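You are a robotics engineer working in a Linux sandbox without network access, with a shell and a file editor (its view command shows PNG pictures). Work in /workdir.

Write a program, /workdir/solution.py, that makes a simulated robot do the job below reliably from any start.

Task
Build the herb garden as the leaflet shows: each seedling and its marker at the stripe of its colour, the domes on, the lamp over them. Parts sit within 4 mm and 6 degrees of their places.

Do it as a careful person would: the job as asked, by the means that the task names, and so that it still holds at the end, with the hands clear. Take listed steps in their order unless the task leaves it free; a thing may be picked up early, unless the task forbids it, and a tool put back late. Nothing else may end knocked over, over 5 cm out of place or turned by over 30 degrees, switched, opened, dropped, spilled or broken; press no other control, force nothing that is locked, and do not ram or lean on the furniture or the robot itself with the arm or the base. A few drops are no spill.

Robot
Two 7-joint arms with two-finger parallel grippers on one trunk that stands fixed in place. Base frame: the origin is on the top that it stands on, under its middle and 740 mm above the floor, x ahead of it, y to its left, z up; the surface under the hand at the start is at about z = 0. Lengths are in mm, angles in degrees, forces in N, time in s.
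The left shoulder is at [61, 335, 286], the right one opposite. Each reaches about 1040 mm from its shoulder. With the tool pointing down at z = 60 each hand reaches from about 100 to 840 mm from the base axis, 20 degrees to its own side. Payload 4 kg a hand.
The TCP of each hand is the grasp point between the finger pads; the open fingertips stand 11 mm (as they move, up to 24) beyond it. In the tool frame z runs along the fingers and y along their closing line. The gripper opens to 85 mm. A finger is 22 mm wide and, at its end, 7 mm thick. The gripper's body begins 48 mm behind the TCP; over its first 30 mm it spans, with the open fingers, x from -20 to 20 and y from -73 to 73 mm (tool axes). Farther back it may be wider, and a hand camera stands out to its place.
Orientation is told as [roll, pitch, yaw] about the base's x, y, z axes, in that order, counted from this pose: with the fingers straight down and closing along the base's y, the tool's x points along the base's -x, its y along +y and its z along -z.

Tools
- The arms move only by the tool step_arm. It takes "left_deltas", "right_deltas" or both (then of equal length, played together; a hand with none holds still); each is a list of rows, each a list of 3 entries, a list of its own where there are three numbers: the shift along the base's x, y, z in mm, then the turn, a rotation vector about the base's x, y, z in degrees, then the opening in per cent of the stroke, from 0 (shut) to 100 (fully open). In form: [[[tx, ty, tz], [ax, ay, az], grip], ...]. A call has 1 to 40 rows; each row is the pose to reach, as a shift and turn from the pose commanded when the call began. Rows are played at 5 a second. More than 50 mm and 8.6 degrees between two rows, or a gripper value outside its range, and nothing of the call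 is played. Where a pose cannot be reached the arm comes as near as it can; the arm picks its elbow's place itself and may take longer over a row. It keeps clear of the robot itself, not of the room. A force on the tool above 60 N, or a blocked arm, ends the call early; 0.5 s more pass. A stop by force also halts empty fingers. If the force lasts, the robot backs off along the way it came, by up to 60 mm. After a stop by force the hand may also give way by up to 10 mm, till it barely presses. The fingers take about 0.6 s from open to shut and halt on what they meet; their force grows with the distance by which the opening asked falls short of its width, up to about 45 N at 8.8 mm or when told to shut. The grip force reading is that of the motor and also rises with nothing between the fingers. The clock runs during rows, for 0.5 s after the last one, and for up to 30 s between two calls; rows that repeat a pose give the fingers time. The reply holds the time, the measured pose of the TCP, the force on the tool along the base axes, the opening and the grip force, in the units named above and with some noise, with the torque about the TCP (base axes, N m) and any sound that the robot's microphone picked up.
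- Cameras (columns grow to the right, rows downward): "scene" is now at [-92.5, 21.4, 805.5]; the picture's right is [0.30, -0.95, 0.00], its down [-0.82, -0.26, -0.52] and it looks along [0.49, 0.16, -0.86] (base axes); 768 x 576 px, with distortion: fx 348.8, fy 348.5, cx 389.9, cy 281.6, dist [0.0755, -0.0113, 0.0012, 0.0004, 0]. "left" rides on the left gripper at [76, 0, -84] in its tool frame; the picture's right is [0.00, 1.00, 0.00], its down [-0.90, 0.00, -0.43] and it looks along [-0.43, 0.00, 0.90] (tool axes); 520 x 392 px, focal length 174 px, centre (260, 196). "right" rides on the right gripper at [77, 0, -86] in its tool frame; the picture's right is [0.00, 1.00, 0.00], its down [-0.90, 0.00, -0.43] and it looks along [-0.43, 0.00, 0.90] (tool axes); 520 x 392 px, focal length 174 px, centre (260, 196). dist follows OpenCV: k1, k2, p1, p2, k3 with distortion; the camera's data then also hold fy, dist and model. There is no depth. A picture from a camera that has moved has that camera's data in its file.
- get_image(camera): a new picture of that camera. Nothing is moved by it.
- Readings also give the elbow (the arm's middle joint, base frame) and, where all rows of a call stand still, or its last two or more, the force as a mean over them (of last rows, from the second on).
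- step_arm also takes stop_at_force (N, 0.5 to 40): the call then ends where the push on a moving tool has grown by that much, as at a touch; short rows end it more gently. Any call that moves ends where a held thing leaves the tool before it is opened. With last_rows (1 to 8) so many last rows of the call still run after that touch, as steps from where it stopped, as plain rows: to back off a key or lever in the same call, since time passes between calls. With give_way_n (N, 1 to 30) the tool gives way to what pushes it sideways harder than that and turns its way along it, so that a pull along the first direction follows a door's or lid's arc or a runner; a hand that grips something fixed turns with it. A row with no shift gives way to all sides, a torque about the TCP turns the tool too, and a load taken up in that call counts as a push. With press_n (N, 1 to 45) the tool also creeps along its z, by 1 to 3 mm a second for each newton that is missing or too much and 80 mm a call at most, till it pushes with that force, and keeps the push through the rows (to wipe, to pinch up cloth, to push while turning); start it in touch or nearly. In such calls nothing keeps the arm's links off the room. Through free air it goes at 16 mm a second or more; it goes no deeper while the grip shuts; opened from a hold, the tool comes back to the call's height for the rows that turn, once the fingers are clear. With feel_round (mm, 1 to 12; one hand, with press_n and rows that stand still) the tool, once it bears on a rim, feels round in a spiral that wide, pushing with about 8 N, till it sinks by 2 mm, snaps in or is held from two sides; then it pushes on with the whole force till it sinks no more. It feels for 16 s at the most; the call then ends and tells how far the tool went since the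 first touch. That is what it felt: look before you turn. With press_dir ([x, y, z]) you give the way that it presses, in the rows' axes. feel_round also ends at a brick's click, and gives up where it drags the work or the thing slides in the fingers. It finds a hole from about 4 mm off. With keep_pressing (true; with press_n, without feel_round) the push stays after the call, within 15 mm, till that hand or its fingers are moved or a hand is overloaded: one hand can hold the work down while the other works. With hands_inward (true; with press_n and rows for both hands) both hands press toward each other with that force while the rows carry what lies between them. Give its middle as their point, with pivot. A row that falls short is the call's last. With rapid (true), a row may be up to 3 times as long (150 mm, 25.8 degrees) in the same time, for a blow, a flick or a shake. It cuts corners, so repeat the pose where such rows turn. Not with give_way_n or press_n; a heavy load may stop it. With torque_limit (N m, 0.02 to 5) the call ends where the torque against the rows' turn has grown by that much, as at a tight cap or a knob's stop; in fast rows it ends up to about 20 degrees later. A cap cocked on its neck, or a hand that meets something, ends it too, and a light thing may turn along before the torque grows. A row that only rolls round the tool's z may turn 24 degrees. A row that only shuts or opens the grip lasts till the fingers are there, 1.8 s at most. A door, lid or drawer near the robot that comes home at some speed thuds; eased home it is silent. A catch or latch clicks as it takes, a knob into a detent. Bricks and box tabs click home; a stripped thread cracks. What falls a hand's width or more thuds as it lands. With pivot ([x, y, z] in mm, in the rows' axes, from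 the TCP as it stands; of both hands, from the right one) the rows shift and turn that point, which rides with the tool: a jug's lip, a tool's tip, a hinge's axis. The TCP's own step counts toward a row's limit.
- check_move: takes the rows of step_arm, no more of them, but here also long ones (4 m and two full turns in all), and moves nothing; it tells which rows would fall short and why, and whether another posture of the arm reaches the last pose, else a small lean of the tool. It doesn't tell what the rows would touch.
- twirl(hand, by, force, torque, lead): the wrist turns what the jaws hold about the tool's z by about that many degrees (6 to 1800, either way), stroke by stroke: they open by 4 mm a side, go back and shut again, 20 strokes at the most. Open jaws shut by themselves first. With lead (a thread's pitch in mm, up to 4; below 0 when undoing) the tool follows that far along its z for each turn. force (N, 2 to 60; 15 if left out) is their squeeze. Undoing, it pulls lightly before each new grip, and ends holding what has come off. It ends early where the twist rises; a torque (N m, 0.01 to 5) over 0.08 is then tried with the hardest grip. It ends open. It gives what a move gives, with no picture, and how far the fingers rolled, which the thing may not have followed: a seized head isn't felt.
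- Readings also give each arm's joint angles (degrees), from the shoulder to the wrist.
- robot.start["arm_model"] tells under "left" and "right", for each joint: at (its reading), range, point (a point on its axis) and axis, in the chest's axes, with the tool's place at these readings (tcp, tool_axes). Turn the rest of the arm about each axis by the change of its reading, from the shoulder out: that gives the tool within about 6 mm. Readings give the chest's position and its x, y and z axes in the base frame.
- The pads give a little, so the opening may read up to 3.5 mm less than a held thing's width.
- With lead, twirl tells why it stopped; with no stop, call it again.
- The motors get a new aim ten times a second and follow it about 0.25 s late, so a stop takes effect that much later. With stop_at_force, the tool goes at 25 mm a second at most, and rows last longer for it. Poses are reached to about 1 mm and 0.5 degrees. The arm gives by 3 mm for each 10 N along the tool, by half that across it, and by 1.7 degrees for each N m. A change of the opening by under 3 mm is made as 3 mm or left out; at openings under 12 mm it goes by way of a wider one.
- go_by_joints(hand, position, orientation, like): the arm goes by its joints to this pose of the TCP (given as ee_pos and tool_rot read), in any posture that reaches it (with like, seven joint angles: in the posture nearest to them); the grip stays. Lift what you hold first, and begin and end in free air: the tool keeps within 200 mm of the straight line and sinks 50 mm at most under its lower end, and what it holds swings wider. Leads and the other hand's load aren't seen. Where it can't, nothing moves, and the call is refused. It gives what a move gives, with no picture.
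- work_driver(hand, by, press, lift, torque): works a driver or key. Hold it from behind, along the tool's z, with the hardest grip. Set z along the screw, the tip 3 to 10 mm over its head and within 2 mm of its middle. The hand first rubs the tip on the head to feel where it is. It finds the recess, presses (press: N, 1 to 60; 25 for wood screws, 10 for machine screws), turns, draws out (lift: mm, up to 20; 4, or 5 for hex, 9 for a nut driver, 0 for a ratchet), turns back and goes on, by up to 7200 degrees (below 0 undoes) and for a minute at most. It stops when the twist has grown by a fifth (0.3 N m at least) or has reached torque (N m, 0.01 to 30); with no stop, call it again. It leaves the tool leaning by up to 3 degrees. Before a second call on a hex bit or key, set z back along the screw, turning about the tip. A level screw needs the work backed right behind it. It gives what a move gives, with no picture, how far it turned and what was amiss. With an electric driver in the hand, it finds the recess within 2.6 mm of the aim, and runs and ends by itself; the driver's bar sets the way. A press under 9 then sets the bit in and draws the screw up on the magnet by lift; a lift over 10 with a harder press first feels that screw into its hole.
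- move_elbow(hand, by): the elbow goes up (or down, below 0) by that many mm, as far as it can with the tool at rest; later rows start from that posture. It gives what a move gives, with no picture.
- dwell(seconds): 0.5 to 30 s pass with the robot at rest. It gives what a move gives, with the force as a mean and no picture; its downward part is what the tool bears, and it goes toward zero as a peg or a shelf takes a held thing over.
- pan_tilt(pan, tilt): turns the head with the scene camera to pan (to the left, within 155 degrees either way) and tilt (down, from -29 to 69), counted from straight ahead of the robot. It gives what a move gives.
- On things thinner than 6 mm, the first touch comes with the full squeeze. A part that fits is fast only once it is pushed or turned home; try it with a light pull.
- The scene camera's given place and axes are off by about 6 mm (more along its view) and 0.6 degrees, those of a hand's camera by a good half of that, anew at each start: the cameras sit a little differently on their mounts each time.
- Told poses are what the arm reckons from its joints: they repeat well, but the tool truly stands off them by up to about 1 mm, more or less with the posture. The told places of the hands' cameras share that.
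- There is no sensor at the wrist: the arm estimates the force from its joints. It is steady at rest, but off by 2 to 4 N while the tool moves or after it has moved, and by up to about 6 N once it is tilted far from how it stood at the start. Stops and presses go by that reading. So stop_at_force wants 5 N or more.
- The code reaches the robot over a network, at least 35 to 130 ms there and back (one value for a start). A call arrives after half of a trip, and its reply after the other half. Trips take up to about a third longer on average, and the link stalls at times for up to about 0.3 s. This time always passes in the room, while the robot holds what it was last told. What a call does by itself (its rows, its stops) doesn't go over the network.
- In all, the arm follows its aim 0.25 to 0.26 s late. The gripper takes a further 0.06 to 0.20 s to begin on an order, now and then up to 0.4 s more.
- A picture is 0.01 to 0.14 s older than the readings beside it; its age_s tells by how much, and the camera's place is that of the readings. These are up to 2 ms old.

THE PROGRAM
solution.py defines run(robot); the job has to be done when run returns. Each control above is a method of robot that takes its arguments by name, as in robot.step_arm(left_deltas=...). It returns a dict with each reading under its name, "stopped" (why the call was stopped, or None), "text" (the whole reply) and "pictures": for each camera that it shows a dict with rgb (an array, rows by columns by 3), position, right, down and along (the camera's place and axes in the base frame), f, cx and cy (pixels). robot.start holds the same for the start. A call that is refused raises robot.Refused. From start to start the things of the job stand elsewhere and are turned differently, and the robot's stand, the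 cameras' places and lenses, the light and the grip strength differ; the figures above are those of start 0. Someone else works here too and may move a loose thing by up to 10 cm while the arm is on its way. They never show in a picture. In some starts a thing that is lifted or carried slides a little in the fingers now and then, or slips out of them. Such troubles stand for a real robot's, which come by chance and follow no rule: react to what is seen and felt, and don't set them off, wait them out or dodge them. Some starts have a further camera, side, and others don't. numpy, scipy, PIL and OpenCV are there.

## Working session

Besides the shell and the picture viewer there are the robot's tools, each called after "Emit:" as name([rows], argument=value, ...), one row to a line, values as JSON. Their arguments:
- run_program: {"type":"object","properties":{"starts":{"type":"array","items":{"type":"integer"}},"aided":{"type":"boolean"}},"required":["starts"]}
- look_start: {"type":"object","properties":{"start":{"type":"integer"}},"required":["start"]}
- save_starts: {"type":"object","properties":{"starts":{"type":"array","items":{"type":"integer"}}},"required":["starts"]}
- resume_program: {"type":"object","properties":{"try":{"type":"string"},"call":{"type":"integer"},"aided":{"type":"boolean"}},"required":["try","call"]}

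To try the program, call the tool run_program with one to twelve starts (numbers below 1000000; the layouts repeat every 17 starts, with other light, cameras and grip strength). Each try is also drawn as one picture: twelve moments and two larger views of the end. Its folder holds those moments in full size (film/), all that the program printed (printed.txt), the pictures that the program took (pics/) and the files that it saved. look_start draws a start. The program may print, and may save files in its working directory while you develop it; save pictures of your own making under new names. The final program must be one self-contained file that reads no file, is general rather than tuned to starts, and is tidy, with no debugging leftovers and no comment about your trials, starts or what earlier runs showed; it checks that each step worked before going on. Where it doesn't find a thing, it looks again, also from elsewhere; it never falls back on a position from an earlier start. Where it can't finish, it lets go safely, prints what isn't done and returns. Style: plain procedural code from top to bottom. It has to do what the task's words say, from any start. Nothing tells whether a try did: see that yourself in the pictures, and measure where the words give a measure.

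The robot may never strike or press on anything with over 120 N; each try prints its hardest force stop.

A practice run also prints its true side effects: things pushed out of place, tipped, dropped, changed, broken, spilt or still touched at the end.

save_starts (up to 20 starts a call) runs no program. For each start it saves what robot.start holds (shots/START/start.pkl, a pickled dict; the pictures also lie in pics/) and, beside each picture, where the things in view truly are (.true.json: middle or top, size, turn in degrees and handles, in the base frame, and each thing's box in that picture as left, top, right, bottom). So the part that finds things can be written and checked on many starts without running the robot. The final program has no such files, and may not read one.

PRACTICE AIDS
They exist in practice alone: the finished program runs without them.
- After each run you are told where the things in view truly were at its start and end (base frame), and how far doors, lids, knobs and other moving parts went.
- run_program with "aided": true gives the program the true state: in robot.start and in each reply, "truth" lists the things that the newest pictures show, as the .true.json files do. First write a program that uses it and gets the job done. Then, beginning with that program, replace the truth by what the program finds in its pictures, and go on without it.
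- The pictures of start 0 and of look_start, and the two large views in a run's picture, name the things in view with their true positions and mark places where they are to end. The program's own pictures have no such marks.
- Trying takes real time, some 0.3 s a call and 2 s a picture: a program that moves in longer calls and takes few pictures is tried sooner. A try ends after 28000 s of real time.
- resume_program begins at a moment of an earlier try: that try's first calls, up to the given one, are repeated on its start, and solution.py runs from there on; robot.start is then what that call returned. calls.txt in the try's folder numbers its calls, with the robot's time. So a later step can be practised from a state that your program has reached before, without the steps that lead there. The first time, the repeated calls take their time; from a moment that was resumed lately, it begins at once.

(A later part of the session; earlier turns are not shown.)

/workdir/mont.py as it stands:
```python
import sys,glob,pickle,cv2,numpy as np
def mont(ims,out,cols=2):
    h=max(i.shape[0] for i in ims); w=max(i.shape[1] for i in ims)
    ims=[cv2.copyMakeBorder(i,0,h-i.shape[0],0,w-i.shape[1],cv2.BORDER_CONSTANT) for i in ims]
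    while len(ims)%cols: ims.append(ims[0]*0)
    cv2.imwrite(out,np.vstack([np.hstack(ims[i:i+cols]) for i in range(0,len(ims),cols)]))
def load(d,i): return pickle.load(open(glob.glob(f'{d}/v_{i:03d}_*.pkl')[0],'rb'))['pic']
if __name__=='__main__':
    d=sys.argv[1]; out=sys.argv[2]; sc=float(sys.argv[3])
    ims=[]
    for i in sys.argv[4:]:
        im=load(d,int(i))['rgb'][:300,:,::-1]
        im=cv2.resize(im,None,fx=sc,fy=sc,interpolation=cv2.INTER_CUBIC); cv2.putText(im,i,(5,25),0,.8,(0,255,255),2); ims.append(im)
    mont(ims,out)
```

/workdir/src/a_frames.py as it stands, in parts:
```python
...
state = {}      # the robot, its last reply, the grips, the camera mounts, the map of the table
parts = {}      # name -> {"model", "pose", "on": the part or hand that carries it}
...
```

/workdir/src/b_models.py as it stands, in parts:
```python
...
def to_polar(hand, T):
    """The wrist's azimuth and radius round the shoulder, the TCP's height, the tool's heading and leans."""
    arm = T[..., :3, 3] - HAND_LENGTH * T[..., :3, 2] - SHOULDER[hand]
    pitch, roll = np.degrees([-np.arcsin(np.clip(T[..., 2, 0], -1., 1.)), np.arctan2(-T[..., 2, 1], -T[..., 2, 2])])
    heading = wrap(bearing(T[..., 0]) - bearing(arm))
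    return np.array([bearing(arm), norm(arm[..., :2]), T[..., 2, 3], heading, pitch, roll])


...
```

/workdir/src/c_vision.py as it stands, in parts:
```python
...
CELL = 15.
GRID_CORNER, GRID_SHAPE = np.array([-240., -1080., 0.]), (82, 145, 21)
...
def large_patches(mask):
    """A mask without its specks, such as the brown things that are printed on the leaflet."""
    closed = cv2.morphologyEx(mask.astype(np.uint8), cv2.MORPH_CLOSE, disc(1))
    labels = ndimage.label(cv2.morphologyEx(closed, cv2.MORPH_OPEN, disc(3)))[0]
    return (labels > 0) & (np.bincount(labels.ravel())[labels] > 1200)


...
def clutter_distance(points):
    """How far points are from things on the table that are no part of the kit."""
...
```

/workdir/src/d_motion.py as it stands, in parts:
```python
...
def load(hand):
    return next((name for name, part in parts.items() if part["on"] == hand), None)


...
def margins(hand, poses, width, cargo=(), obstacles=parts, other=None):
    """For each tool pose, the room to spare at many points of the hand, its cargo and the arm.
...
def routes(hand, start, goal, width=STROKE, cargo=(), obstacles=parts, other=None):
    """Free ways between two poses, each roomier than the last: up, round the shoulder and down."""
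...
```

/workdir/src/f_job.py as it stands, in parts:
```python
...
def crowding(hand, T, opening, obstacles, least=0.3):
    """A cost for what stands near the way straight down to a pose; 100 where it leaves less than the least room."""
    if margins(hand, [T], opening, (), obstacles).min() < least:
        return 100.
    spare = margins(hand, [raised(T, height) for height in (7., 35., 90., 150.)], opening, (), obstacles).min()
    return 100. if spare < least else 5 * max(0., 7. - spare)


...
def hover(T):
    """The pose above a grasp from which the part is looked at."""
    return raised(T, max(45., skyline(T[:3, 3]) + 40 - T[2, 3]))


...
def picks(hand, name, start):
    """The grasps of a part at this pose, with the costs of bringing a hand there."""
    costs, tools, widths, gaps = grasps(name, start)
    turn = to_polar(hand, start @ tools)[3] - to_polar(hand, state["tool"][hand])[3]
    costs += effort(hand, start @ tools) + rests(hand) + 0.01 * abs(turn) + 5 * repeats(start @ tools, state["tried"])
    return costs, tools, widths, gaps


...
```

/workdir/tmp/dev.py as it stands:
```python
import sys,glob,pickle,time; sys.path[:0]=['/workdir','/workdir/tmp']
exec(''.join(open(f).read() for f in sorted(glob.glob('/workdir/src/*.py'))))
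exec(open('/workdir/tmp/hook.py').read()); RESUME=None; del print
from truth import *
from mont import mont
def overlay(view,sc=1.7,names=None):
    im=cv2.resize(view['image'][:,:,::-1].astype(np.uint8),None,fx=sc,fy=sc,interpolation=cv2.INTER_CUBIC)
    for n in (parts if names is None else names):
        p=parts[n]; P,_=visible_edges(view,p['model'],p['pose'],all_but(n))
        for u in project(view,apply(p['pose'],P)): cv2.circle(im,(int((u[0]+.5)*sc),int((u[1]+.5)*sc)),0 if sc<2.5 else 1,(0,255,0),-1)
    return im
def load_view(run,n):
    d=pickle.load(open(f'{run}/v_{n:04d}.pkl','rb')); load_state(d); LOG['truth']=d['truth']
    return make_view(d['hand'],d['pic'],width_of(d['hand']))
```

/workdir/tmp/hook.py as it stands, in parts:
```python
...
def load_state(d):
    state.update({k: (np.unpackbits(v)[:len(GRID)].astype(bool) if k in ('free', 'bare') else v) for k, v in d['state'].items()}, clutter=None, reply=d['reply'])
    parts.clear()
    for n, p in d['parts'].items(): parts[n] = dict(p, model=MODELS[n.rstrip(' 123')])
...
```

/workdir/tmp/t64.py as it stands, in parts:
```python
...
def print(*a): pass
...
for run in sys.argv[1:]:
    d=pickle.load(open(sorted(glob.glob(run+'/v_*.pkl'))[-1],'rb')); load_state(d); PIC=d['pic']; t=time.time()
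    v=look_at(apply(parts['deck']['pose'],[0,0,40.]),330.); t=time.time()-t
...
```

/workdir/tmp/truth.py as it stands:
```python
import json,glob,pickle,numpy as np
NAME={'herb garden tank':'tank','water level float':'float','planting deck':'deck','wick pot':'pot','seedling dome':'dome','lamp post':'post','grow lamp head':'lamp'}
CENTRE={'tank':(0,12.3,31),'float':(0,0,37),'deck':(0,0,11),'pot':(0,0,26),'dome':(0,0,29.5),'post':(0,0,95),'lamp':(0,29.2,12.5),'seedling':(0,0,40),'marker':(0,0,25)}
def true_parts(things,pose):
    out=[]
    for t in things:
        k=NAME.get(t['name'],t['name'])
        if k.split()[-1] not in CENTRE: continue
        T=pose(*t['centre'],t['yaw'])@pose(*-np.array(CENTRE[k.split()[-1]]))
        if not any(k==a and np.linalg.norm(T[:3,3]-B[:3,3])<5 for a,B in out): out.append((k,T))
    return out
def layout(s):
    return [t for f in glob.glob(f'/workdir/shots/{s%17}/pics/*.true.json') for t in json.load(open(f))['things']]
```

View /workdir/tmp/a.png

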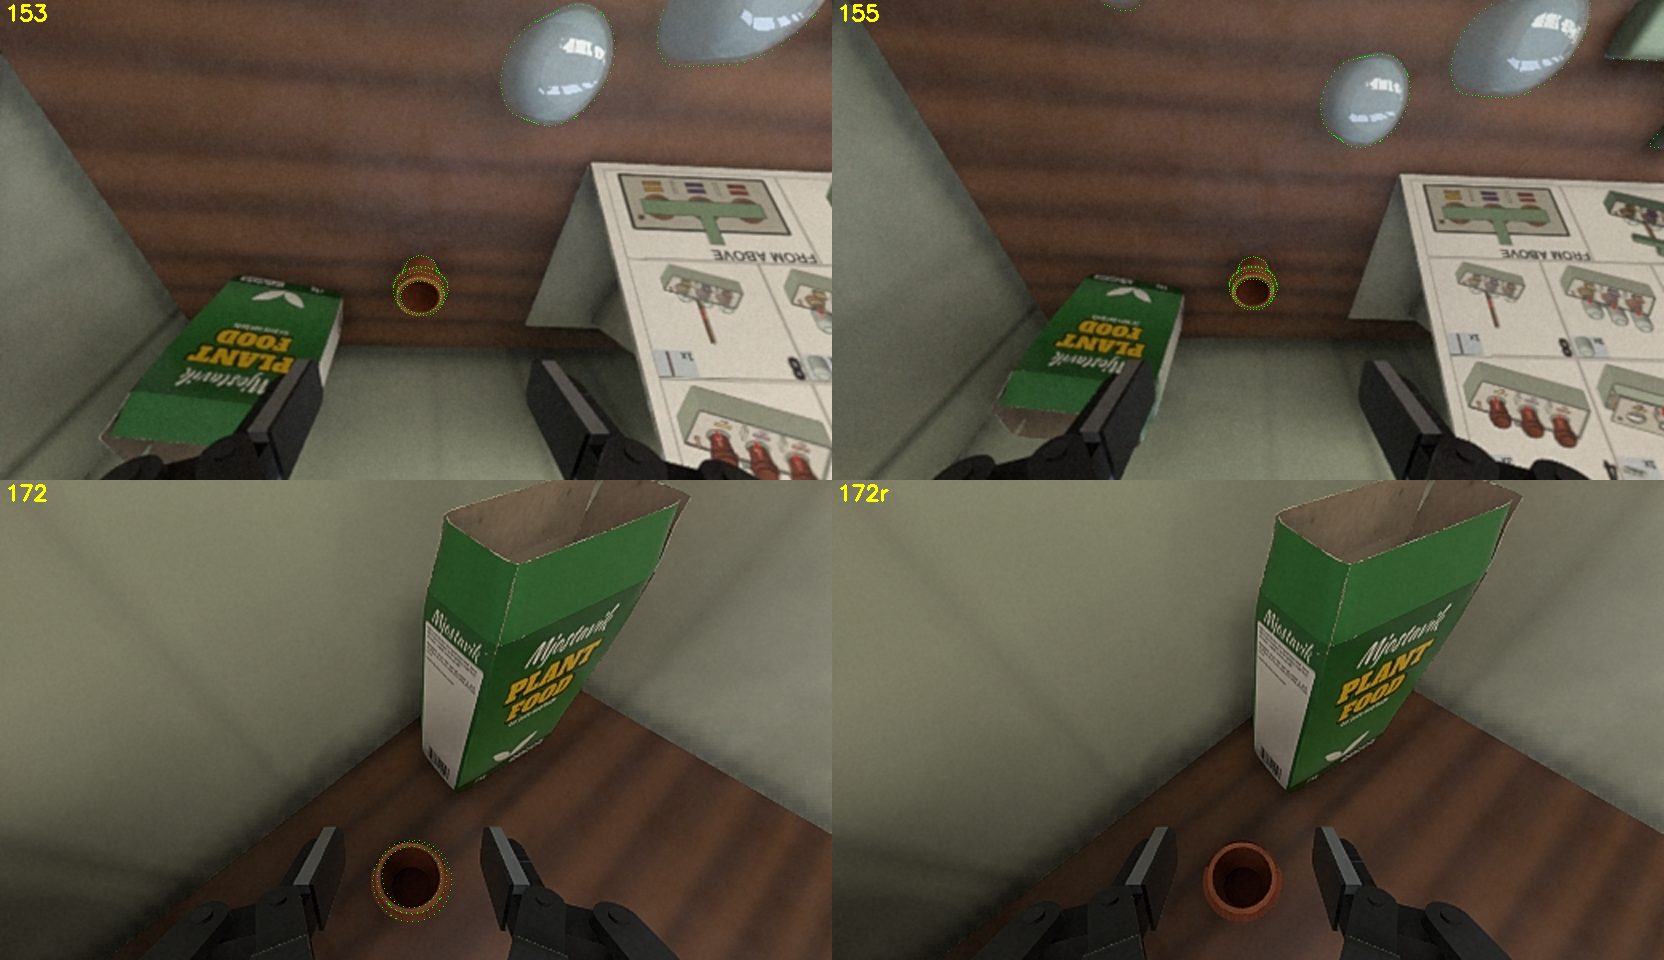

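```bash
cd /workdir; sed -n 400,570p src/c_vision.py; cat > tmp/t70.py <<'E'
exec(open('/workdir/tmp/dev.py').read())
for f in ['s_pot_3.pkl','v_0165.pkl']:
    d=pickle.load(open('runs/034_start252/'+f,'rb')); load_state(d)
    clutter_distance(np.zeros((1,3)))
    print(f, state['table'], parts['pot 3']['pose'][:3,3])
    H=(state['clutter']<0)
    i0=((np.array([480,-640])-GRID_CORNER[:2])/CELL).astype(int); i1=((np.array([760,-300])-GRID_CORNER[:2])/CELL).astype(int)
    for i in range(i1[0],i0[0],-1):
        print('%4d'%(GRID_CORNER[0]+i*CELL),' '.join('%2d'%(np.flatnonzero(H[i,j]).max()+1) if H[i,j].any() else ' .' for j in range(i1[1],i0[1],-1)))
    print(CELL,GRID_CORNER)
    start=parts['pot 3']['pose']; state['tried']=[]
    costs,tools,widths,gaps=picks('right','pot 3',start)
    rows=[]
    for k in np.argsort(costs)[:150]:
        m=margins('right',[start@tools[k]],widths[k]+gaps[k])
        rows.append((round(costs[k]),round(crowding('right',start@tools[k],widths[k]+gaps[k],parts)),round(m.min(),1),int(m.argmin()-m.shape[1])))
    print(rows[:60])
E
python3 tmp/t70.py
```

```text
def alike(model, A, B, turns):
    hub = hub_of(model)
    return norm(apply(A, hub) - apply(B, hub)) < 25 and (turns == 1 or norm(difference(A, B)[3:]) < 40)


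# ---------------------------------------------------------------- the map of free space

CELL = 15.
GRID_CORNER, GRID_SHAPE = np.array([-240., -1080., 0.]), (82, 145, 21)
GRID = GRID_CORNER + CELL * np.indices(GRID_SHAPE).reshape(3, -1).T


def large_patches(mask):
    """A mask without its specks, such as the brown things that are printed on the leaflet."""
    closed = cv2.morphologyEx(mask.astype(np.uint8), cv2.MORPH_CLOSE, disc(1))
    labels = ndimage.label(cv2.morphologyEx(closed, cv2.MORPH_OPEN, disc(3)))[0]
    return (labels > 0) & (np.bincount(labels.ravel())[labels] > 1200)


def carve(view):
    """Mark as free all space through which the view sees the table or a known part."""
    C = camera(view)
    known = silhouettes(view, [name for name, part in parts.items() if not part.get("lost")])
    known = cv2.dilate(known.astype(np.uint8), disc(2)) > 0
    known &= cv2.dilate(silhouettes(view, carried()).astype(np.uint8), disc(4)) == 0
    for key, mask in (("bare", view["masks"]["table"]), ("free", view["masks"]["table"] | known)):
        left = np.flatnonzero(~state[key] & ((GRID[:, 2] == 0) | (key == "free")))
        left = left[((GRID[left] - C[:3, 3]) @ C[:3, 2] > 20) & (unit(GRID[left] - C[:3, 3])[:, 2] < -0.4)]
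        state[key][left] = lookup(large_patches(mask & view["clear"]), project(view, GRID[left]))
    bare = ndimage.binary_opening(state["bare"].reshape(GRID_SHAPE)[:, :, 0], iterations=2)
    labels, count = ndimage.label(ndimage.binary_dilation(bare, iterations=3))
    if count:
        table = bare & (labels == 1 + np.argmax(np.bincount(labels.ravel())[1:]))
        state["table"] = table_sides(GRID_CORNER[:2] + CELL * np.argwhere(table))
    state["clutter"] = None


def table_sides(seen):
    """The sides of the rectangle that these points fill; stray patches at its far sides are cut off."""
    sides = ConvexHull(cv2.boxPoints(cv2.minAreaRect(seen.astype(np.float32)))).equations
    for side in sides:
        strips = np.bincount(np.round(-(seen @ side[:2] + side[2]) / CELL).astype(int))
        side[2] += CELL * np.argmax(strips > 0.25 * strips.max()) * (side[0] > -0.5)
    return sides


def off_table(points, walls=False):
    """How far points lie outside the table as far as it was seen; with walls, the robot's side is open."""
    sides = state["table"][state["table"][:, 0] > -0.5] if walls else state["table"]
    return (points[:, :2] @ sides[:, :2].T + sides[:, 2]).max(1)


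def clutter_distance(points):
    """How far points are from things on the table that are no part of the kit."""
    if state["clutter"] is None:
        filled = (~state["free"] & (off_table(GRID) < -CELL)).reshape(GRID_SHAPE)
        filled[:, :, 0] = ndimage.binary_opening(filled[:, :, 0], np.ones((2, 2)))
        for z in range(1, GRID_SHAPE[2]):
            filled[:, :, z] &= ndimage.binary_dilation(filled[:, :, z - 1]) if z % 2 else filled[:, :, z - 1]
        state["clutter"] = (ndimage.distance_transform_edt(~filled) - 0.5) * CELL
    index = (points - GRID_CORNER) / CELL
    above = np.maximum(index[:, 2] - GRID_SHAPE[2] + 1, 0) * CELL
    return ndimage.map_coordinates(state["clutter"], index.T, order=1, mode="nearest") + above


# ---------------------------------------------------------------- taking stock

ROUND = ["pot", "dome", "float"] + [herb + " seedling" for herb in HERBS]
WANTED = {"tank": 1, "deck": 1, "full rack": 1, "lamp": 1, "pot": 3, "dome": 3, "float": 1}
WANTED.update({herb + " seedling": 1 for herb in HERBS})
FROM_AFAR = (5., 5., 6., 0.3, 0.3, 2.)


def share_in_sight(view, model, T, others):
    """How much of a model's outline the view shows."""
    whole = outline(model, apply(inverse(T), camera(view)[:3, 3]))[0]
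    return in_sight(view, apply(T, whole), others).mean()


def evidence(views, model, T):
    """How strongly the views, taken together, speak for a model near this pose, its pose by them and its sightings."""
    for _ in range(2):
        total, sightings = 0., []
        for view in views:
            if share_in_sight(view, model, T, parts) > 0.6:
                found = fit([view], model, T, FROM_AFAR, parts)
                merit = (found["support"] + match(view, model, found["pose"], pyramids(view, model), 3.)[0]) / 2
                total += max(merit - 0.47, -0.15)
                sightings += [(view, found)] if merit > 0.53 else []
        if not sightings:
            break
        T = displaced(T, np.median([difference(T, found["pose"]) for _, found in sightings], 0) * [1, 1, 0, 0, 0, 1])
    return total * bool(sightings), T, sightings


def names_of(kind):
    return [kind] if WANTED[kind] == 1 else [f"{kind} {i + 1}" for i in range(WANTED[kind])]


def take_stock(views):
    """Search the views for the parts not yet known; every sighting is kept for the calibration."""
    for kind, wanted in WANTED.items():
        model, turns = MODELS[kind], 1 if kind in ROUND else 20
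        names = [name for name in names_of(kind) if name not in parts]
        leads, weighed = [], []
        for view in views if names else []:
            if kind not in view.setdefault("leads", {}):
                view["leads"][kind] = search(view, model, np.eye(4), turns, silhouettes(view, parts), 2 + wanted)
            leads += view["leads"][kind]
        for _, T in sorted(leads, key=rating, reverse=True):
            taken = [other for _, other, _ in weighed] + [p["pose"] for p in parts.values() if p["model"] is model]
            if len(weighed) < 3 + wanted and not any(alike(model, T, other, turns) for other in taken):
                total, T, sightings = evidence(views, model, T)
                weighed += [] if any(alike(model, T, other, turns) for other in taken) else [(total, T, sightings)]
        for name, (total, T, sightings) in zip(names, sorted(weighed, key=rating, reverse=True)):
            if total > 0.12:
                parts[name] = dict(model=model, pose=T, on=None, sightings=sightings)


def adjust(views, tolerance):
    """Solve for the cameras' mounts and the parts' places from all sightings at once.

    A sighting that misses by much more than the tolerance, in pixels, counts for little.
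    """
    names = [name for name in parts if parts[name].get("sightings")]
    slots = {key: 6 * i + np.arange(6) for i, key in enumerate(list(HANDS) + names + [id(view) for view in views])}
    spread = np.r_[[4., 4., 7., 0.35, 0.35, 0.35] * 2, [50., 50., 0.05, 0.01, 0.01, 20.] * len(names),
                   [0.4, 0.4, 0.4, 0.06, 0.06, 0.06] * len(views)]
    for _ in range(4):
        H, g = np.diag(spread ** -2.), np.zeros(len(spread))
        for hand in HANDS:
            g[slots[hand]] = -difference(np.eye(4), state["mount"][hand]) / spread[slots[hand]] ** 2
        for name in names:
            T = parts[name]["pose"]
            for view, found in parts[name]["sightings"]:
                edges = dict(found, world=apply(T, found["points"]))
                misses = ((found["pixels"] - project(view, edges["world"])) * found["normals"]).sum(1)
                weights = found["weights"] / (1 + np.average(misses ** 2, weights=found["weights"]) / tolerance ** 2)
                by_camera = -jacobian(edges, camera(view))
                J = np.c_[jacobian(edges, T), by_camera, by_camera]
                index = np.r_[slots[name], slots[view["hand"]], slots[id(view)]]
                H[np.ix_(index, index)] += (J.T * weights) @ J
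                g[index] += (J.T * weights) @ misses
        change = np.linalg.solve(H, g)
        for hand in HANDS:
            state["mount"][hand] = state["mount"][hand] @ twist(change[slots[hand]])
        for name in names:
            parts[name]["pose"] = parts[name]["pose"] @ twist(change[slots[name]])


def sightings_of(views, name, T, spread):
    """The views that show a part near this pose, each with its fit."""
    fits = [(view, fit([view], parts[name]["model"], T, spread, all_but(name))) for view in views]
    return [(view, found) for view, found in fits if found["support"] > 0.4 and found["count"] > 25]


def calibrate(views):
    """Find every part's edges in every view and adjust, more narrowly each time."""
    for name in ("tank", "deck", "full rack"):      # these look much the same after a half turn
        either = [parts[name]["pose"] @ pose(yaw=turn) for turn in (0., 180.)]
        parts[name]["pose"] = max(either, key=lambda T: sum(
            found["support"] * found["count"] for _, found in sightings_of(views, name, T, FROM_AFAR)))
    spreads = (FROM_AFAR, (2., 2., 2., 0.2, 0.2, 0.6), (0.7, 0.7, 0.7, 0.1, 0.1, 0.2))
    for spread, tolerance in zip(spreads, (2., 1., 0.7)):
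        for name, part in parts.items():
            if "sightings" in part:
                part["sightings"] = sightings_of(views, name, part["pose"], spread)
        adjust(views, tolerance)
s_pot_3.pkl [[  -0.   -1. -780.]
 [   1.   -0. -720.]
 [  -1.    0. -105.]
 [  -0.    1. -525.]] [ 6.27245045e+02 -4.63988774e+02  5.87533496e-02]
 750  .  .  .  .  .  .  .  .  .  .  .  .  .  .  .  .  .  .  .  .  .  .  .
 735  .  .  .  .  .  .  .  .  .  .  .  .  .  .  .  .  .  .  .  .  .  .  .
 720  .  .  .  .  .  .  .  .  .  .  .  .  .  .  .  .  .  .  .  .  .  .  .
 705  .  .  .  .  .  .  .  .  .  .  .  .  .  .  .  .  .  .  .  .  .  .  .
 690 21 21 21 21 21 21 21 21 21 21  .  .  . 21 21 21 21 21 21 21 21 21 21
 675 21 21 21 21 21 21 21 21 21  .  .  .  .  . 21 21 21 21 21 21 21 21 21
 660 21 21 21 21 21 21 21 21  .  .  .  .  .  .  . 21 21 21 21 21 21 21 21
 645 21 21 21 21 21 21 21  .  .  .  .  .  .  .  . 21 21 21 21 21 21 21 21
 630 21 21 21  .  .  .  .  .  .  .  .  .  .  .  . 20 21 21 21 21 21 21 21
 615 21 16  .  .  .  .  .  .  .  .  .  .  .  .  . 21 21 21 21 21 21 21 21
 600 21  8  .  .  .  .  .  .  .  .  .  .  .  .  .  .  . 21 21  . 21 21 21
 585 10  9  .  .  .  .  .  .  .  .  .  .  .  .  .  .  .  .  .  .  .  .  .
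 570  8  7  .  .  .  .  .  .  .  .  .  .  .  .  .  .  .  .  .  .  .  .  .
 555  6  5  .  .  .  .  .  .  .  .  .  .  .  .  .  .  .  .  .  .  .  .  .
 540  4  3  .  .  .  .  .  .  .  .  .  .  .  .  .  .  .  .  .  .  .  .  .
 525  2  .  .  .  .  .  .  .  .  .  .  .  .  .  .  .  .  .  .  .  .  .  .
 510  .  .  .  .  .  .  .  .  .  .  .  .  .  .  .  .  .  .  .  .  .  .  .
 495  .  .  .  .  .  .  .  .  .  .  .  .  .  .  .  .  .  .  .  .  .  .  .
15.0 [ -240. -1080.     0.]
[(3, 100, np.float64(-16.5), -177), (3, 100, np.float64(-16.5), -173), (3, 100, np.float64(-23.2), -165), (3, 100, np.float64(-16.5), -165), (3, 100, np.float64(-24.6), -165), (3, 100, np.float64(-16.5), -21), (4, 100, np.float64(-23.2), -177), (4, 100, np.float64(-16.0), -21), (4, 100, np.float64(-24.5), -177), (4, 100, np.float64(-7.7), -12), (4, 100, np.float64(-18.5), -177), (4, 100, np.float64(-16.5), -165), (4, 100, np.float64(-16.5), -169), (4, 100, np.float64(-16.5), -177), (4, 100, np.float64(-16.5), -177), (5, 100, np.float64(-16.5), -177), (5, 100, np.float64(-16.5), -57), (5, 100, np.float64(-7.7), -12), (5, 100, np.float64(-9.2), -57), (5, 100, np.float64(-1.2), -12), (5, 100, np.float64(1.5), -40), (5, 100, np.float64(-15.5), -12), (5, 100, np.float64(-0.6), -21), (5, 100, np.float64(-30.4), -12), (6, 100, np.float64(-4.5), -18), (6, 100, np.float64(-7.7), -12), (6, 100, np.float64(-7.9), -12), (6, 100, np.float64(-45.7), -12), (6, 100, np.float64(-24.5), -12), (6, 100, np.float64(-7.9), -12), (6, 100, np.float64(-40.6), -12), (6, 100, np.float64(-54.9), -12), (6, 100, np.float64(-24.5), -12), (6, 100, np.float64(-62.7), -12), (7, 100, np.float64(-62.4), -12), (7, 100, np.float64(-67.8), -12), (7, 100, np.float64(-15.5), -12), (7, 100, np.float64(-40.6), -12), (7, 100, np.float64(-67.8), -12),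 (7, 100, np.float64(-30.4), -12), (7, 100, np.float64(-45.7), -12), (7, 100, np.float64(-70.1), -12), (8, 100, np.float64(-67.9), -12), (8, 100, np.float64(-54.9), -12), (8, 100, np.float64(-62.7), -12), (8, 100, np.float64(-66.4), -12), (8, 100, np.float64(-67.8), -12), (8, 100, np.float64(-62.4), -12), (8, 100, np.float64(-67.9), -12), (8, 100, np.float64(-69.4), -12), (8, 100, np.float64(-58.7), -165), (8, 100, np.float64(5.1), -760), (8, 100, np.float64(-69.4), -12), (8, 100, np.float64(-67.4), -12), (9, 100, np.float64(-1.2), -12), (9, 100, np.float64(-66.1), -12), (9, 100, np.float64(-67.8), -12), (9, 100, np.float64(-57.8), -177), (9, 100, np.float64(-61.6), -12), (9, 100, np.float64(-1.8), -21)]
v_0165.pkl [[  -0.   -1. -780.]
 [   1.   -0. -720.]
 [  -1.    0. -105.]
 [  -0.    1. -525.]] [ 6.28371595e+02 -4.64512848e+02  2.84217094e-14]
 750  .  .  .  .  .  .  .  .  .  .  .  .  .  .  .  .  .  .  .  .  .  .  .
 735  .  .  .  .  .  .  .  .  .  .  .  .  .  .  .  .  .  .  .  .  .  .  .
 720  .  .  .  .  .  .  .  .  .  .  .  .  .  .  .  .  .  .  .  .  .  .  .
 705  .  .  .  .  .  .  .  .  .  .  .  .  .  .  .  .  .  .  .  .  .  .  .
 690 21 21 21 21 21 21 21 21 21 21  .  .  . 21 21 21 21 21 21 21 21 21 21
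 675 21 21 21 21 21 21 21 21 21  .  .  .  .  . 21 21 21 21 21 21 21 21 21
 660 21 21 21 21 21 21 21 21  .  .  .  .  .  .  . 21 21 21 21 21 21 21 21
 645 21 21 21 21 21 21 21  .  .  .  .  .  .  .  . 21 21 21 21 21 21 21 21
 630 21 21 21  .  .  .  .  .  .  .  .  .  .  .  . 20 21 21 21 21 21 21 21
 615 21 16  .  .  .  .  .  .  .  .  .  .  .  .  . 21 21 21 21 21 21 21 21
 600 21  8  .  .  .  .  .  .  .  .  .  .  .  .  .  .  . 21 21  . 21 21 21
 585 10  9  .  .  .  .  .  .  .  .  .  .  .  .  .  .  .  .  .  .  .  .  .
 570  8  7  .  .  .  .  .  .  .  .  .  .  .  .  .  .  .  .  .  .  .  .  .
 555  6  5  .  .  .  .  .  .  .  .  .  .  .  .  .  .  .  .  .  .  .  .  .
 540  4  3  .  .  .  .  .  .  .  .  .  .  .  .  .  .  .  .  .  .  .  .  .
 525  2  .  .  .  .  .  .  .  .  .  .  .  .  .  .  .  .  .  .  .  .  .  .
 510  .  .  .  .  .  .  .  .  .  .  .  .  .  .  .  .  .  .  .  .  .  .  .
 495  .  .  .  .  .  .  .  .  .  .  .  .  .  .  .  .  .  .  .  .  .  .  .
15.0 [ -240. -1080.     0.]
[(2, 100, np.float64(-7.5), -12), (2, 100, np.float64(-16.5), -57), (3, 100, np.float64(-16.5), -57), (3, 100, np.float64(-16.5), -189), (3, 100, np.float64(-16.5), -177), (3, 100, np.float64(-16.5), -177), (3, 100, np.float64(-16.5), -169), (3, 100, np.float64(-16.5), -165), (4, 100, np.float64(-22.3), -177), (4, 100, np.float64(-26.0), -177), (4, 100, np.float64(-22.4), -177), (4, 100, np.float64(-26.0), -165), (4, 100, np.float64(-22.3), -165), (4, 100, np.float64(-16.5), -177), (4, 100, np.float64(-6.9), -12), (4, 100, np.float64(-21.4), -12), (4, 100, np.float64(-16.3), -169), (5, 100, np.float64(-16.5), -165), (5, 100, np.float64(-16.5), -21), (5, 100, np.float64(-13.2), -45), (5, 100, np.float64(-37.1), -12), (5, 100, np.float64(-7.5), -12), (5, 100, np.float64(-3.7), -18), (5, 100, np.float64(-9.1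), -163), (5, 100, np.float64(-0.2), -21), (5, 100, np.float64(-19.9), -12), (5, 100, np.float64(1.3), -40), (5, 100, np.float64(-36.5), -12), (5, 100, np.float64(-52.0), -12), (6, 100, np.float64(-51.8), -12), (6, 100, np.float64(-6.9), -12), (6, 100, np.float64(-7.5), -12), (6, 100, np.float64(-59.9), -12), (6, 100, np.float64(-69.3), -12), (6, 100, np.float64(-21.4), -12), (6, 100, np.float64(-68.6), -12), (7, 100, np.float64(-71.3), -12), (7, 100, np.float64(-64.0), -12), (7, 100, np.float64(-37.1), -12), (7, 100, np.float64(-3.9), -12), (7, 100, np.float64(-19.9), -12), (7, 100, np.float64(-72.5), -12), (7, 100, np.float64(-36.5), -12), (7, 100, np.float64(-52.0), -12), (8, 100, np.float64(-51.8), -12), (8, 100, np.float64(-7.5), -12), (8, 100, np.float64(-67.7), -12), (8, 100, np.float64(-59.9), -12), (8, 100, np.float64(-69.3), -12), (8, 100, np.float64(-67.4), -12), (8, 100, np.float64(-71.0), -12), (8, 100, np.float64(-68.6), -12), (8, 100, np.float64(-71.3), -12), (8, 100, np.float64(-64.0), -12), (8, 100, np.float64(-67.4), -12), (8, 100, np.float64(-4.2), -159), (9, 100, np.float64(-67.0), -12), (9, 100, np.float64(-59.6), -165), (9, 100, np.float64(-57.1), -177), (9, 100, np.float64(-59.6), -177)]
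```

```bash
cd /workdir; for d in runs/0*_start*; do s=${d##*start}; if [ $((s % 17)) = 14 ] && [ -f $d/log.txt ]; then echo $d; grep "grasp pot\|no hand" $d/log.txt | cut -c1-170; fi; done; cat >> tmp/t70.py <<'E'
rows=[]
for k in np.argsort(costs):
    if costs[k]>100: break
    c=crowding('right',start@tools[k],widths[k]+gaps[k],parts)
    if c<100: rows.append((round(costs[k]),round(c),to_polar('right',start@tools[k]).round().astype(int).tolist(),gaps[k], any(routes('right', state["rest"]['right'], hover(start @ tools[k]), widths[k] + gaps[k]))))
print(len(costs)); print(*rows,sep='\n')
E
python3 tmp/t70.py | tail -30 | cut -c1-200
```

```text
runs/021_start48
    grasp pot 1 c8 left [-80, 473, 66, 116, 15, 0] at [1, 1, 66] 1.5s
    grasp pot 2 c5 left [-84, 372, 65, 90, 0, 0] at [0, 0, 64] 1.7s
    grasp pot 3 c7 right [-9, 512, 66, 146, 15, 0] at [-1, 1, 66] 2.2s
runs/022_start65
    grasp pot 1 c8 left [-79, 478, 66, 112, 15, 0] at [2, 1, 66] 2.7s
    grasp pot 2 c12 right [-24, 454, 67, -138, 30, 0] at [-6, 0, 67] 5.1s
    grasp pot 3 c5 right [69, 331, 66, -55, 15, 0] at [2, 0, 66] 3.1s
runs/024_start133
    grasp pot 1 c9 left [-79, 476, 66, 113, 15, 0] at [2, 1, 66] w47+16 1.4s
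    grasp pot 2 c7 right [-9, 512, 66, 146, 15, 0] at [-1, 1, 66] w47+16 0.4s
    grasp pot 3 c6 right [70, 341, 66, -47, 15, 0] at [2, 1, 66] w47+16 0.2s
chives marker: no hand can take it to its place
lamp: no hand can take it to its place
lamp: no hand can take it to its place
runs/027_start150
    grasp pot 1 c8 left [-79, 531, 66, -105, -15, 0] at [2, 0, 66] w47+16 0.3s
    grasp pot 2 c7 right [-7, 529, 66, 127, 15, 0] at [-1, 2, 66] w47+16 0.2s
    grasp pot 3 c7 right [67, 311, 66, -69, 15, 0] at [2, 0, 66] w47+16 0.2s
thyme marker: no hand can take it to its place
thyme marker: no hand can take it to its place
thyme marker: no hand can take it to its place
runs/030_start201
    grasp pot 1 c9 left [-80, 476, 66, 114, 15, 0] at [1, 1, 66] w47+16 1.1s
    grasp pot 1 c11 left [-80, 474, 66, 116, 15, 0] at [0, -2, 66] w47+16 1.1s
    grasp pot 2 c27 right [-20, 433, 67, -155, 30, 0] at [-5, 1, 67] w47+16 1.1s
    grasp pot 3 c5 right [67, 315, 66, -66, 15, 0] at [2, 0, 66] w47+16 0.2s
runs/032_start218
    grasp pot 1 c8 left [-79, 528, 66, -104, -15, 0] at [2, 1, 66] w47+16 0.2s
    grasp pot 2 c7 right [-8, 519, 66, 138, 15, 0] at [-1, 2, 66] w47+16 0.2s
    grasp pot 3 c7 right [67, 309, 66, -71, 15, 0] at [2, 0, 66] w47+16 0.2s
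runs/034_start252
    grasp pot 1 c9 left [-79, 490, 66, 103, 15, 0] at [2, 1, 66] w47+16 1.2s
    grasp pot 2 c5 left [-84, 375, 63, 79, 0, 0] at [0, 0, 64] w47+16 0.2s
pot 3: no hand can take it to its place
pot 3: no hand can take it to its place
pot 3: no hand can take it to its place
    grasp pot 3 c93 left [-58, 724, 65, 13, -52, 0] at [-9, 9, 64] w47+16 11.3s
 510  .  .  .  .  .  .  .  .  .  .  .  .  .  .  .  .  .  .  .  .  .  .  .
 495  .  .  .  .  .  .  .  .  .  .  .  .  .  .  .  .  .  .  .  .  .  .  .
15.0 [ -240. -1080.     0.]
[(3, 100, np.float64(-16.5), -177), (3, 100, np.float64(-16.5), -173), (3, 100, np.float64(-23.2), -165), (3, 100, np.float64(-16.5), -165), (3, 100, np.float64(-24.6), -165), (3, 100, np.float64(-16.
v_0165.pkl [[  -0.   -1. -780.]
 [   1.   -0. -720.]
 [  -1.    0. -105.]
 [  -0.    1. -525.]] [ 6.28371595e+02 -4.64512848e+02  2.84217094e-14]
 750  .  .  .  .  .  .  .  .  .  .  .  .  .  .  .  .  .  .  .  .  .  .  .
 735  .  .  .  .  .  .  .  .  .  .  .  .  .  .  .  .  .  .  .  .  .  .  .
 720  .  .  .  .  .  .  .  .  .  .  .  .  .  .  .  .  .  .  .  .  .  .  .
 705  .  .  .  .  .  .  .  .  .  .  .  .  .  .  .  .  .  .  .  .  .  .  .
 690 21 21 21 21 21 21 21 21 21 21  .  .  . 21 21 21 21 21 21 21 21 21 21
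 675 21 21 21 21 21 21 21 21 21  .  .  .  .  . 21 21 21 21 21 21 21 21 21
 660 21 21 21 21 21 21 21 21  .  .  .  .  .  .  . 21 21 21 21 21 21 21 21
 645 21 21 21 21 21 21 21  .  .  .  .  .  .  .  . 21 21 21 21 21 21 21 21
 630 21 21 21  .  .  .  .  .  .  .  .  .  .  .  . 20 21 21 21 21 21 21 21
 615 21 16  .  .  .  .  .  .  .  .  .  .  .  .  . 21 21 21 21 21 21 21 21
 600 21  8  .  .  .  .  .  .  .  .  .  .  .  .  .  .  . 21 21  . 21 21 21
 585 10  9  .  .  .  .  .  .  .  .  .  .  .  .  .  .  .  .  .  .  .  .  .
 570  8  7  .  .  .  .  .  .  .  .  .  .  .  .  .  .  .  .  .  .  .  .  .
 555  6  5  .  .  .  .  .  .  .  .  .  .  .  .  .  .  .  .  .  .  .  .  .
 540  4  3  .  .  .  .  .  .  .  .  .  .  .  .  .  .  .  .  .  .  .  .  .
 525  2  .  .  .  .  .  .  .  .  .  .  .  .  .  .  .  .  .  .  .  .  .  .
 510  .  .  .  .  .  .  .  .  .  .  .  .  .  .  .  .  .  .  .  .  .  .  .
 495  .  .  .  .  .  .  .  .  .  .  .  .  .  .  .  .  .  .  .  .  .  .  .
15.0 [ -240. -1080.     0.]
[(2, 100, np.float64(-7.5), -12), (2, 100, np.float64(-16.5), -57), (3, 100, np.float64(-16.5), -57), (3, 100, np.float64(-16.5), -189), (3, 100, np.float64(-16.5), -177), (3, 100, np.float64(-16.5), 
576
```

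```bash
cd /workdir; grep -h "mounts" runs/032_start218/log.txt runs/030_start201/log.txt | cut -c90-700; cat > tmp/t71.py <<'E'
exec(open('/workdir/tmp/dev.py').read())
for f in ['032_start218/s_pot_2.pkl','030_start201/s_pot_2.pkl']:
    d=pickle.load(open('runs/'+f,'rb')); load_state(d)
    clutter_distance(np.zeros((1,3)))
    print(f, state['table'], parts['pot 2']['pose'][:3,3])
    H=(state['clutter']<0)
    i0=((np.array([480,-640])-GRID_CORNER[:2])/CELL).astype(int); i1=((np.array([760,-300])-GRID_CORNER[:2])/CELL).astype(int)
    for i in range(i1[0],i0[0],-1):
        print('%4d'%(GRID_CORNER[0]+i*CELL),' '.join('%2d'%(np.flatnonzero(H[i,j]).max()+1) if H[i,j].any() else ' .' for j in range(i1[1],i0[1],-1)))
ims=[]
for n in (27,153,155,172):
  try:
    v=load_view('runs/034_start252',n)
  except Exception as e: continue
  im=v['image'][:,:,::-1].astype(np.uint8).copy(); m=large_patches(v['masks']['table']&v['clear']); im2=im.copy(); im2[m]=(0,255,0); ims+=[im,im2]
mont(ims,'tmp/a.png',2)
E
python3 tmp/t71.py; grep -n picture runs/034_start252/log.txt | head -20
```

```text
]] {'robot': ([0.0, 0.0], 0.0, 0), 'tank': ([279.5, -132.8], -89.4, 16), 'deck': ([264.2, 180.1], -89.6, 16), 'full rack': ([419.3, 218.7], -105.2, 14), 'lamp': ([418.3, -73.5], -92.2, 15), 'pot 1': ([78.8, -183.8], -17.9, 13), 'pot 2': ([626.8, -463.2], 10.1, 6), 'pot 3': ([100.0, -40.5], -4.4, 11), 'dome 1': ([424.7, -274.6], -32.3, 12), 'dome 2': ([456.6, -376.8], -59.2, 9), 'dome 3': ([372.6, -562.5], -59.2, 7), 'float': ([87.4, 178.3], -37.5, 7), 'basil seedling': ([236.8, -379.6], 0.6, 13), 'thyme seedling': ([307.8, -419.1], 2.3, 11), 'chives seedling': ([320.3, -347.0], 0.6, 13)}
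] {'robot': ([0.0, 0.0], 0.0, 0), 'tank': ([279.3, -132.8], -89.4, 16), 'deck': ([263.6, 179.8], -89.5, 16), 'full rack': ([418.4, 218.5], -105.2, 14), 'lamp': ([417.8, -73.5], -92.1, 15), 'pot 1': ([78.8, -184.2], -10.8, 13), 'pot 2': ([627.0, -462.3], 20.1, 6), 'pot 3': ([99.7, -40.8], 1.5, 11), 'dome 1': ([424.5, -274.4], 61.6, 12), 'dome 2': ([456.5, -376.2], -61.0, 8), 'dome 3': ([373.0, -562.1], 27.0, 7), 'float': ([86.7, 177.8], 8.6, 7), 'basil seedling': ([237.0, -379.5], -1.2, 14), 'thyme seedling': ([308.0, -418.7], 7.5, 11), 'chives seedling': ([320.4, -346.8], 6.2, 13)}
032_start218/s_pot_2.pkl [[  -1.           -0.         -105.        ]
 [   0.           -1.         -764.99993896]
 [   0.            1.         -524.99981689]
 [   1.           -0.         -719.99987793]] [ 6.26843818e+02 -4.63190235e+02  9.07946992e-02]
 750  .  .  .  .  .  .  .  .  .  .  .  .  .  .  .  .  .  .  .  .  .  .  .
 735  .  .  .  .  .  .  .  .  .  .  .  .  .  .  .  .  .  .  .  .  .  .  .
 720  .  .  .  .  .  .  .  .  .  .  .  .  .  .  .  .  .  .  .  .  .  .  .
 705  .  .  .  .  .  .  .  .  .  .  .  .  .  .  .  .  .  .  .  .  .  .  .
 690 10 10 11 21 21 21 21 21  .  .  .  .  .  .  . 21 21 21 21 21 21 12 11
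 675 21 15 15  8  .  .  .  .  .  .  .  .  .  .  .  . 21 21 18 17 21 15 14
 660 21 21 21  6  .  .  .  .  .  .  .  .  .  .  . 21 21 21 21 20 19 21 21
 645 21 19 12  .  .  .  .  .  .  .  .  .  .  .  . 21 21 21 21 20 19 21 21
 630 21 17  7  .  .  .  .  .  .  .  .  .  .  .  .  .  .  .  .  . 21 21 21
 615 21  8  .  .  .  .  .  .  .  .  .  .  .  .  .  .  .  .  .  .  . 21 21
 600 11 10  .  .  .  .  .  .  .  .  .  .  .  .  .  .  .  .  .  .  .  . 21
 585  9  8  .  .  .  .  .  .  .  .  .  .  .  .  .  .  .  .  .  .  .  .  .
 570  7  6  .  .  .  .  .  .  .  .  .  .  .  .  .  .  .  .  .  .  .  .  .
 555  5  4  .  .  .  .  .  .  .  .  .  .  .  .  .  .  .  .  .  .  .  .  .
 540  3  3  .  .  .  .  .  .  .  .  .  .  .  .  .  .  .  .  .  .  .  .  .
 525  2  .  .  .  .  .  .  .  .  .  .  .  .  .  .  .  .  .  .  .  .  .  .
 510  .  .  .  .  .  .  .  .  .  .  .  .  .  .  .  .  .  .  .  .  .  .  .
 495  .  .  .  .  .  .  .  .  .  .  .  .  .  .  .  .  .  .  .  .  .  .  .
030_start201/s_pot_2.pkl [[  -0.   -1. -765.]
 [   1.   -0. -735.]
 [  -1.    0. -105.]
 [  -0.    1. -540.]] [ 6.26998379e+02 -4.62347686e+02  1.45479305e-01]
 750  .  .  .  .  .  .  .  .  .  .  .  .  .  .  .  .  .  .  .  .  .  .  .
 735  .  .  .  .  .  .  .  .  .  .  .  .  .  .  .  .  .  .  .  .  .  .  .
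 720  .  .  .  .  .  .  .  .  .  .  .  .  .  .  .  .  .  .  .  .  .  .  .
 705 21 21 21 21 21 21 21 21 21 21  .  .  . 21 21 21 21 21 21 21 21 21 21
 690 21 21 21 21 21 21 21 21 21  .  .  .  .  . 21 21 21 21 21 21 21 21 21
 675 21 17 16 17 18 20 21  .  .  .  .  .  .  .  .  . 21 19 18 17 21 21 14
 660 21 21 21 21 21 21 21  .  .  .  .  .  .  .  . 21 21 21 21 20 19 21 21
 645 21 21 21 21 21 21  .  .  .  .  .  .  .  .  . 21 21 21 21 20 19 21 21
 630 21 20  7  .  .  .  .  .  .  .  .  .  .  .  .  .  .  .  .  . 21 21 21
 615 21  8  .  .  .  .  .  .  .  .  .  .  .  .  .  .  .  .  .  .  . 21 21
 600 20  8  .  .  .  .  .  .  .  .  .  .  .  .  .  .  .  .  .  .  .  . 21
 585 10  9  .  .  .  .  .  .  .  .  .  .  .  .  .  .  .  .  .  .  .  .  .
 570  8  7  .  .  .  .  .  .  .  .  .  .  .  .  .  .  .  .  .  .  .  .  .
 555  6  6  .  .  .  .  .  .  .  .  .  .  .  .  .  .  .  .  .  .  .  .  .
 540  5  4  .  .  .  .  .  .  .  .  .  .  .  .  .  .  .  .  .  .  .  .  .
 525  3  .  .  .  .  .  .  .  .  .  .  .  .  .  .  .  .  .  .  .  .  .  .
 510  .  .  .  .  .  .  .  .  .  .  .  .  .  .  .  .  .  .  .  .  .  .  .
 495  .  .  .  .  .  .  .  .  .  .  .  .  .  .  .  .  .  .  .  .  .  .  .
3:  #3 picture left
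4:  #4 picture right
7:  #7 picture left
9:  #9 picture left
11:  #11 picture left
13:  #13 picture left
16:  #16 picture right
18:  #18 picture right
20:  #20 picture right
22:  #22 picture right
24:  #24 picture right
28:  #28 picture left
31:  #31 picture left
34:  #34 picture left
42:  #42 picture right
45:  #45 picture right
48:  #48 picture right
56:  #53 picture right
63:  #56 picture right
73:  #64 picture right
```

View /workdir/tmp/a.png

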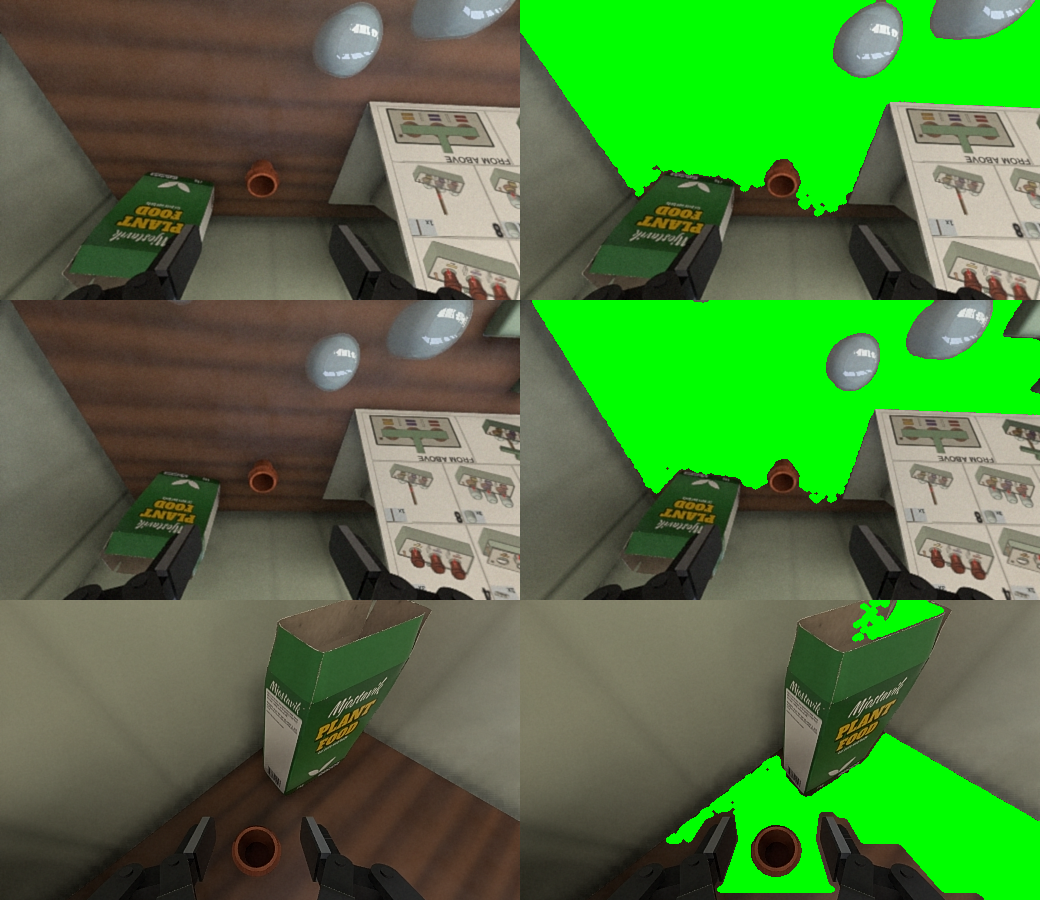

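```bash
cd /workdir; cat > tmp/t72.py <<'E'
exec(open('/workdir/tmp/dev.py').read())
def tints_of(image):
    logs = np.log(cv2.GaussianBlur(image, (0, 0), 0.7) + 6)
    tints = np.stack([logs[..., 0] - logs[..., 1], logs[..., 2] - logs[..., 1], logs.mean(2)], -1)
    red, blue = tints[::2, ::2, 0], tints[::2, ::2, 1]
    brown = (red > 0.17) & (red < 0.44) & (abs(blue + 0.75 * red) < 0.12)
    table = np.median(tints[::2, ::2][brown], 0)
    a, b, light = np.moveaxis(tints - table, -1, 0)
    return table,a,b,b+0.75*a,light
v=load_view('runs/034_start252',153)
t,a,b,c,l=tints_of(v['image']); print(t)
for y in range(170,228,4):
    s=np.s_[y:y+3,222:240]; print(y, v['image'][s].mean((0,1)).round(), *['%.2f±%.2f'%(x[s].mean(),x[s].std()) for x in (a,c,l)])
for name,s in dict(wall=np.s_[230:260,240:300],wall2=np.s_[150:190,20:50],wall3=np.s_[215:220,240:300]).items():
    print(name, v['image'][s].mean((0,1)).round(), *['%.2f±%.2f'%(x[s].mean(),x[s].std()) for x in (a,c,l)])
E
python3 tmp/t72.py
```

```text
[ 0.2739315  -0.19179869  4.2906737 ]
170 [71. 52. 40.] 0.02±0.01 -0.03±0.02 -0.22±0.06
174 [68. 49. 36.] 0.03±0.01 -0.05±0.02 -0.27±0.04
178 [60. 44. 32.] 0.01±0.01 -0.07±0.03 -0.38±0.07
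182 [50. 36. 27.] 0.01±0.02 -0.06±0.03 -0.53±0.04
186 [57. 40. 27.] 0.04±0.02 -0.11±0.03 -0.47±0.04
190 [63. 44. 29.] 0.05±0.02 -0.12±0.03 -0.40±0.02
194 [61. 43. 29.] 0.04±0.02 -0.12±0.02 -0.42±0.05
198 [51. 36. 25.] 0.03±0.02 -0.10±0.03 -0.54±0.04
202 [60. 42. 28.] 0.04±0.02 -0.11±0.04 -0.44±0.04
206 [62. 42. 28.] 0.06±0.01 -0.12±0.02 -0.42±0.04
210 [57. 40. 26.] 0.04±0.01 -0.13±0.04 -0.47±0.06
214 [46. 38. 28.] -0.11±0.07 -0.14±0.03 -0.53±0.08
218 [53. 54. 45.] -0.28±0.01 -0.19±0.02 -0.26±0.03
222 [65. 65. 54.] -0.28±0.01 -0.19±0.02 -0.09±0.05
226 [79. 79. 65.] -0.28±0.01 -0.20±0.02 0.09±0.03
wall [95. 96. 79.] -0.28±0.01 -0.20±0.01 0.27±0.06
wall2 [106. 107.  91.] -0.28±0.01 -0.17±0.01 0.38±0.04
wall3 [53. 48. 38.] -0.18±0.09 -0.16±0.04 -0.35±0.09
```

```bash
cd /workdir; grep -n '"table"\]' src/*.py | cut -c1-140; cat > tmp/t73.py <<'E'
exec(open('/workdir/tmp/dev.py').read())
def tints_of(image):
    logs = np.log(cv2.GaussianBlur(image, (0, 0), 0.7) + 6)
    tints = np.stack([logs[..., 0] - logs[..., 1], logs[..., 2] - logs[..., 1], logs.mean(2)], -1)
    red, blue = tints[::2, ::2, 0], tints[::2, ::2, 1]
    brown = (red > 0.17) & (red < 0.44) & (abs(blue + 0.75 * red) < 0.12)
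    table = np.median(tints[::2, ::2][brown], 0) if brown.sum() > 500 else np.array([0.3, -0.22, 4.5])
    a, b, light = np.moveaxis(tints - table, -1, 0)
    return table,a,b,b+0.75*a,light
out=[]
for run in sorted(glob.glob('runs/03[24]_start*')):
    best=[]
    for f in sorted(glob.glob(run+'/v_*.pkl'))[:60:2]:
        d=pickle.load(open(f,'rb')); im=d['pic']['rgb'][:300].astype(np.float32)
        t,a,b,c,l=tints_of(im)
        old=(a > -0.17) & (a < 0.12) & (c > -0.11) & (c < 0.14) & (l < 0.65) & (l > -1.)
        new=(a > -0.17) & (a < 0.12) & (c > -0.11+0.2*np.minimum(l,0)) & (c < 0.14) & (l < 0.65) & (l > -1.)
        diff=large_patches(new)&~large_patches(old)
        best.append((diff.sum(),f,im,diff))
    n,f,im,diff=max(best,key=rating)
    im=im[:,:,::-1].astype(np.uint8).copy(); cs,_=cv2.findContours(diff.astype(np.uint8),cv2.RETR_LIST,cv2.CHAIN_APPROX_NONE)
    cv2.drawContours(im,[c for c in cs if cv2.contourArea(c)>15],-1,(0,255,0),1); cv2.putText(im,f[5:-4]+' %d'%n,(5,20),0,.5,(0,255,255),1); out.append((n,im))
out=[im for n,im in sorted(out,key=rating,reverse=True)[:15]]
mont(out,'tmp/a.png',3)
E
python3 tmp/t73.py
```

```text
src/c_vision.py:427:    for key, mask in (("bare", view["masks"]["table"]), ("free", view["masks"]["table"] | known)):
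src/c_vision.py:435:        state["table"] = table_sides(GRID_CORNER[:2] + CELL * np.argwhere(table))
src/c_vision.py:450:    sides = state["table"][state["table"][:, 0] > -0.5] if walls else state["table"]
```

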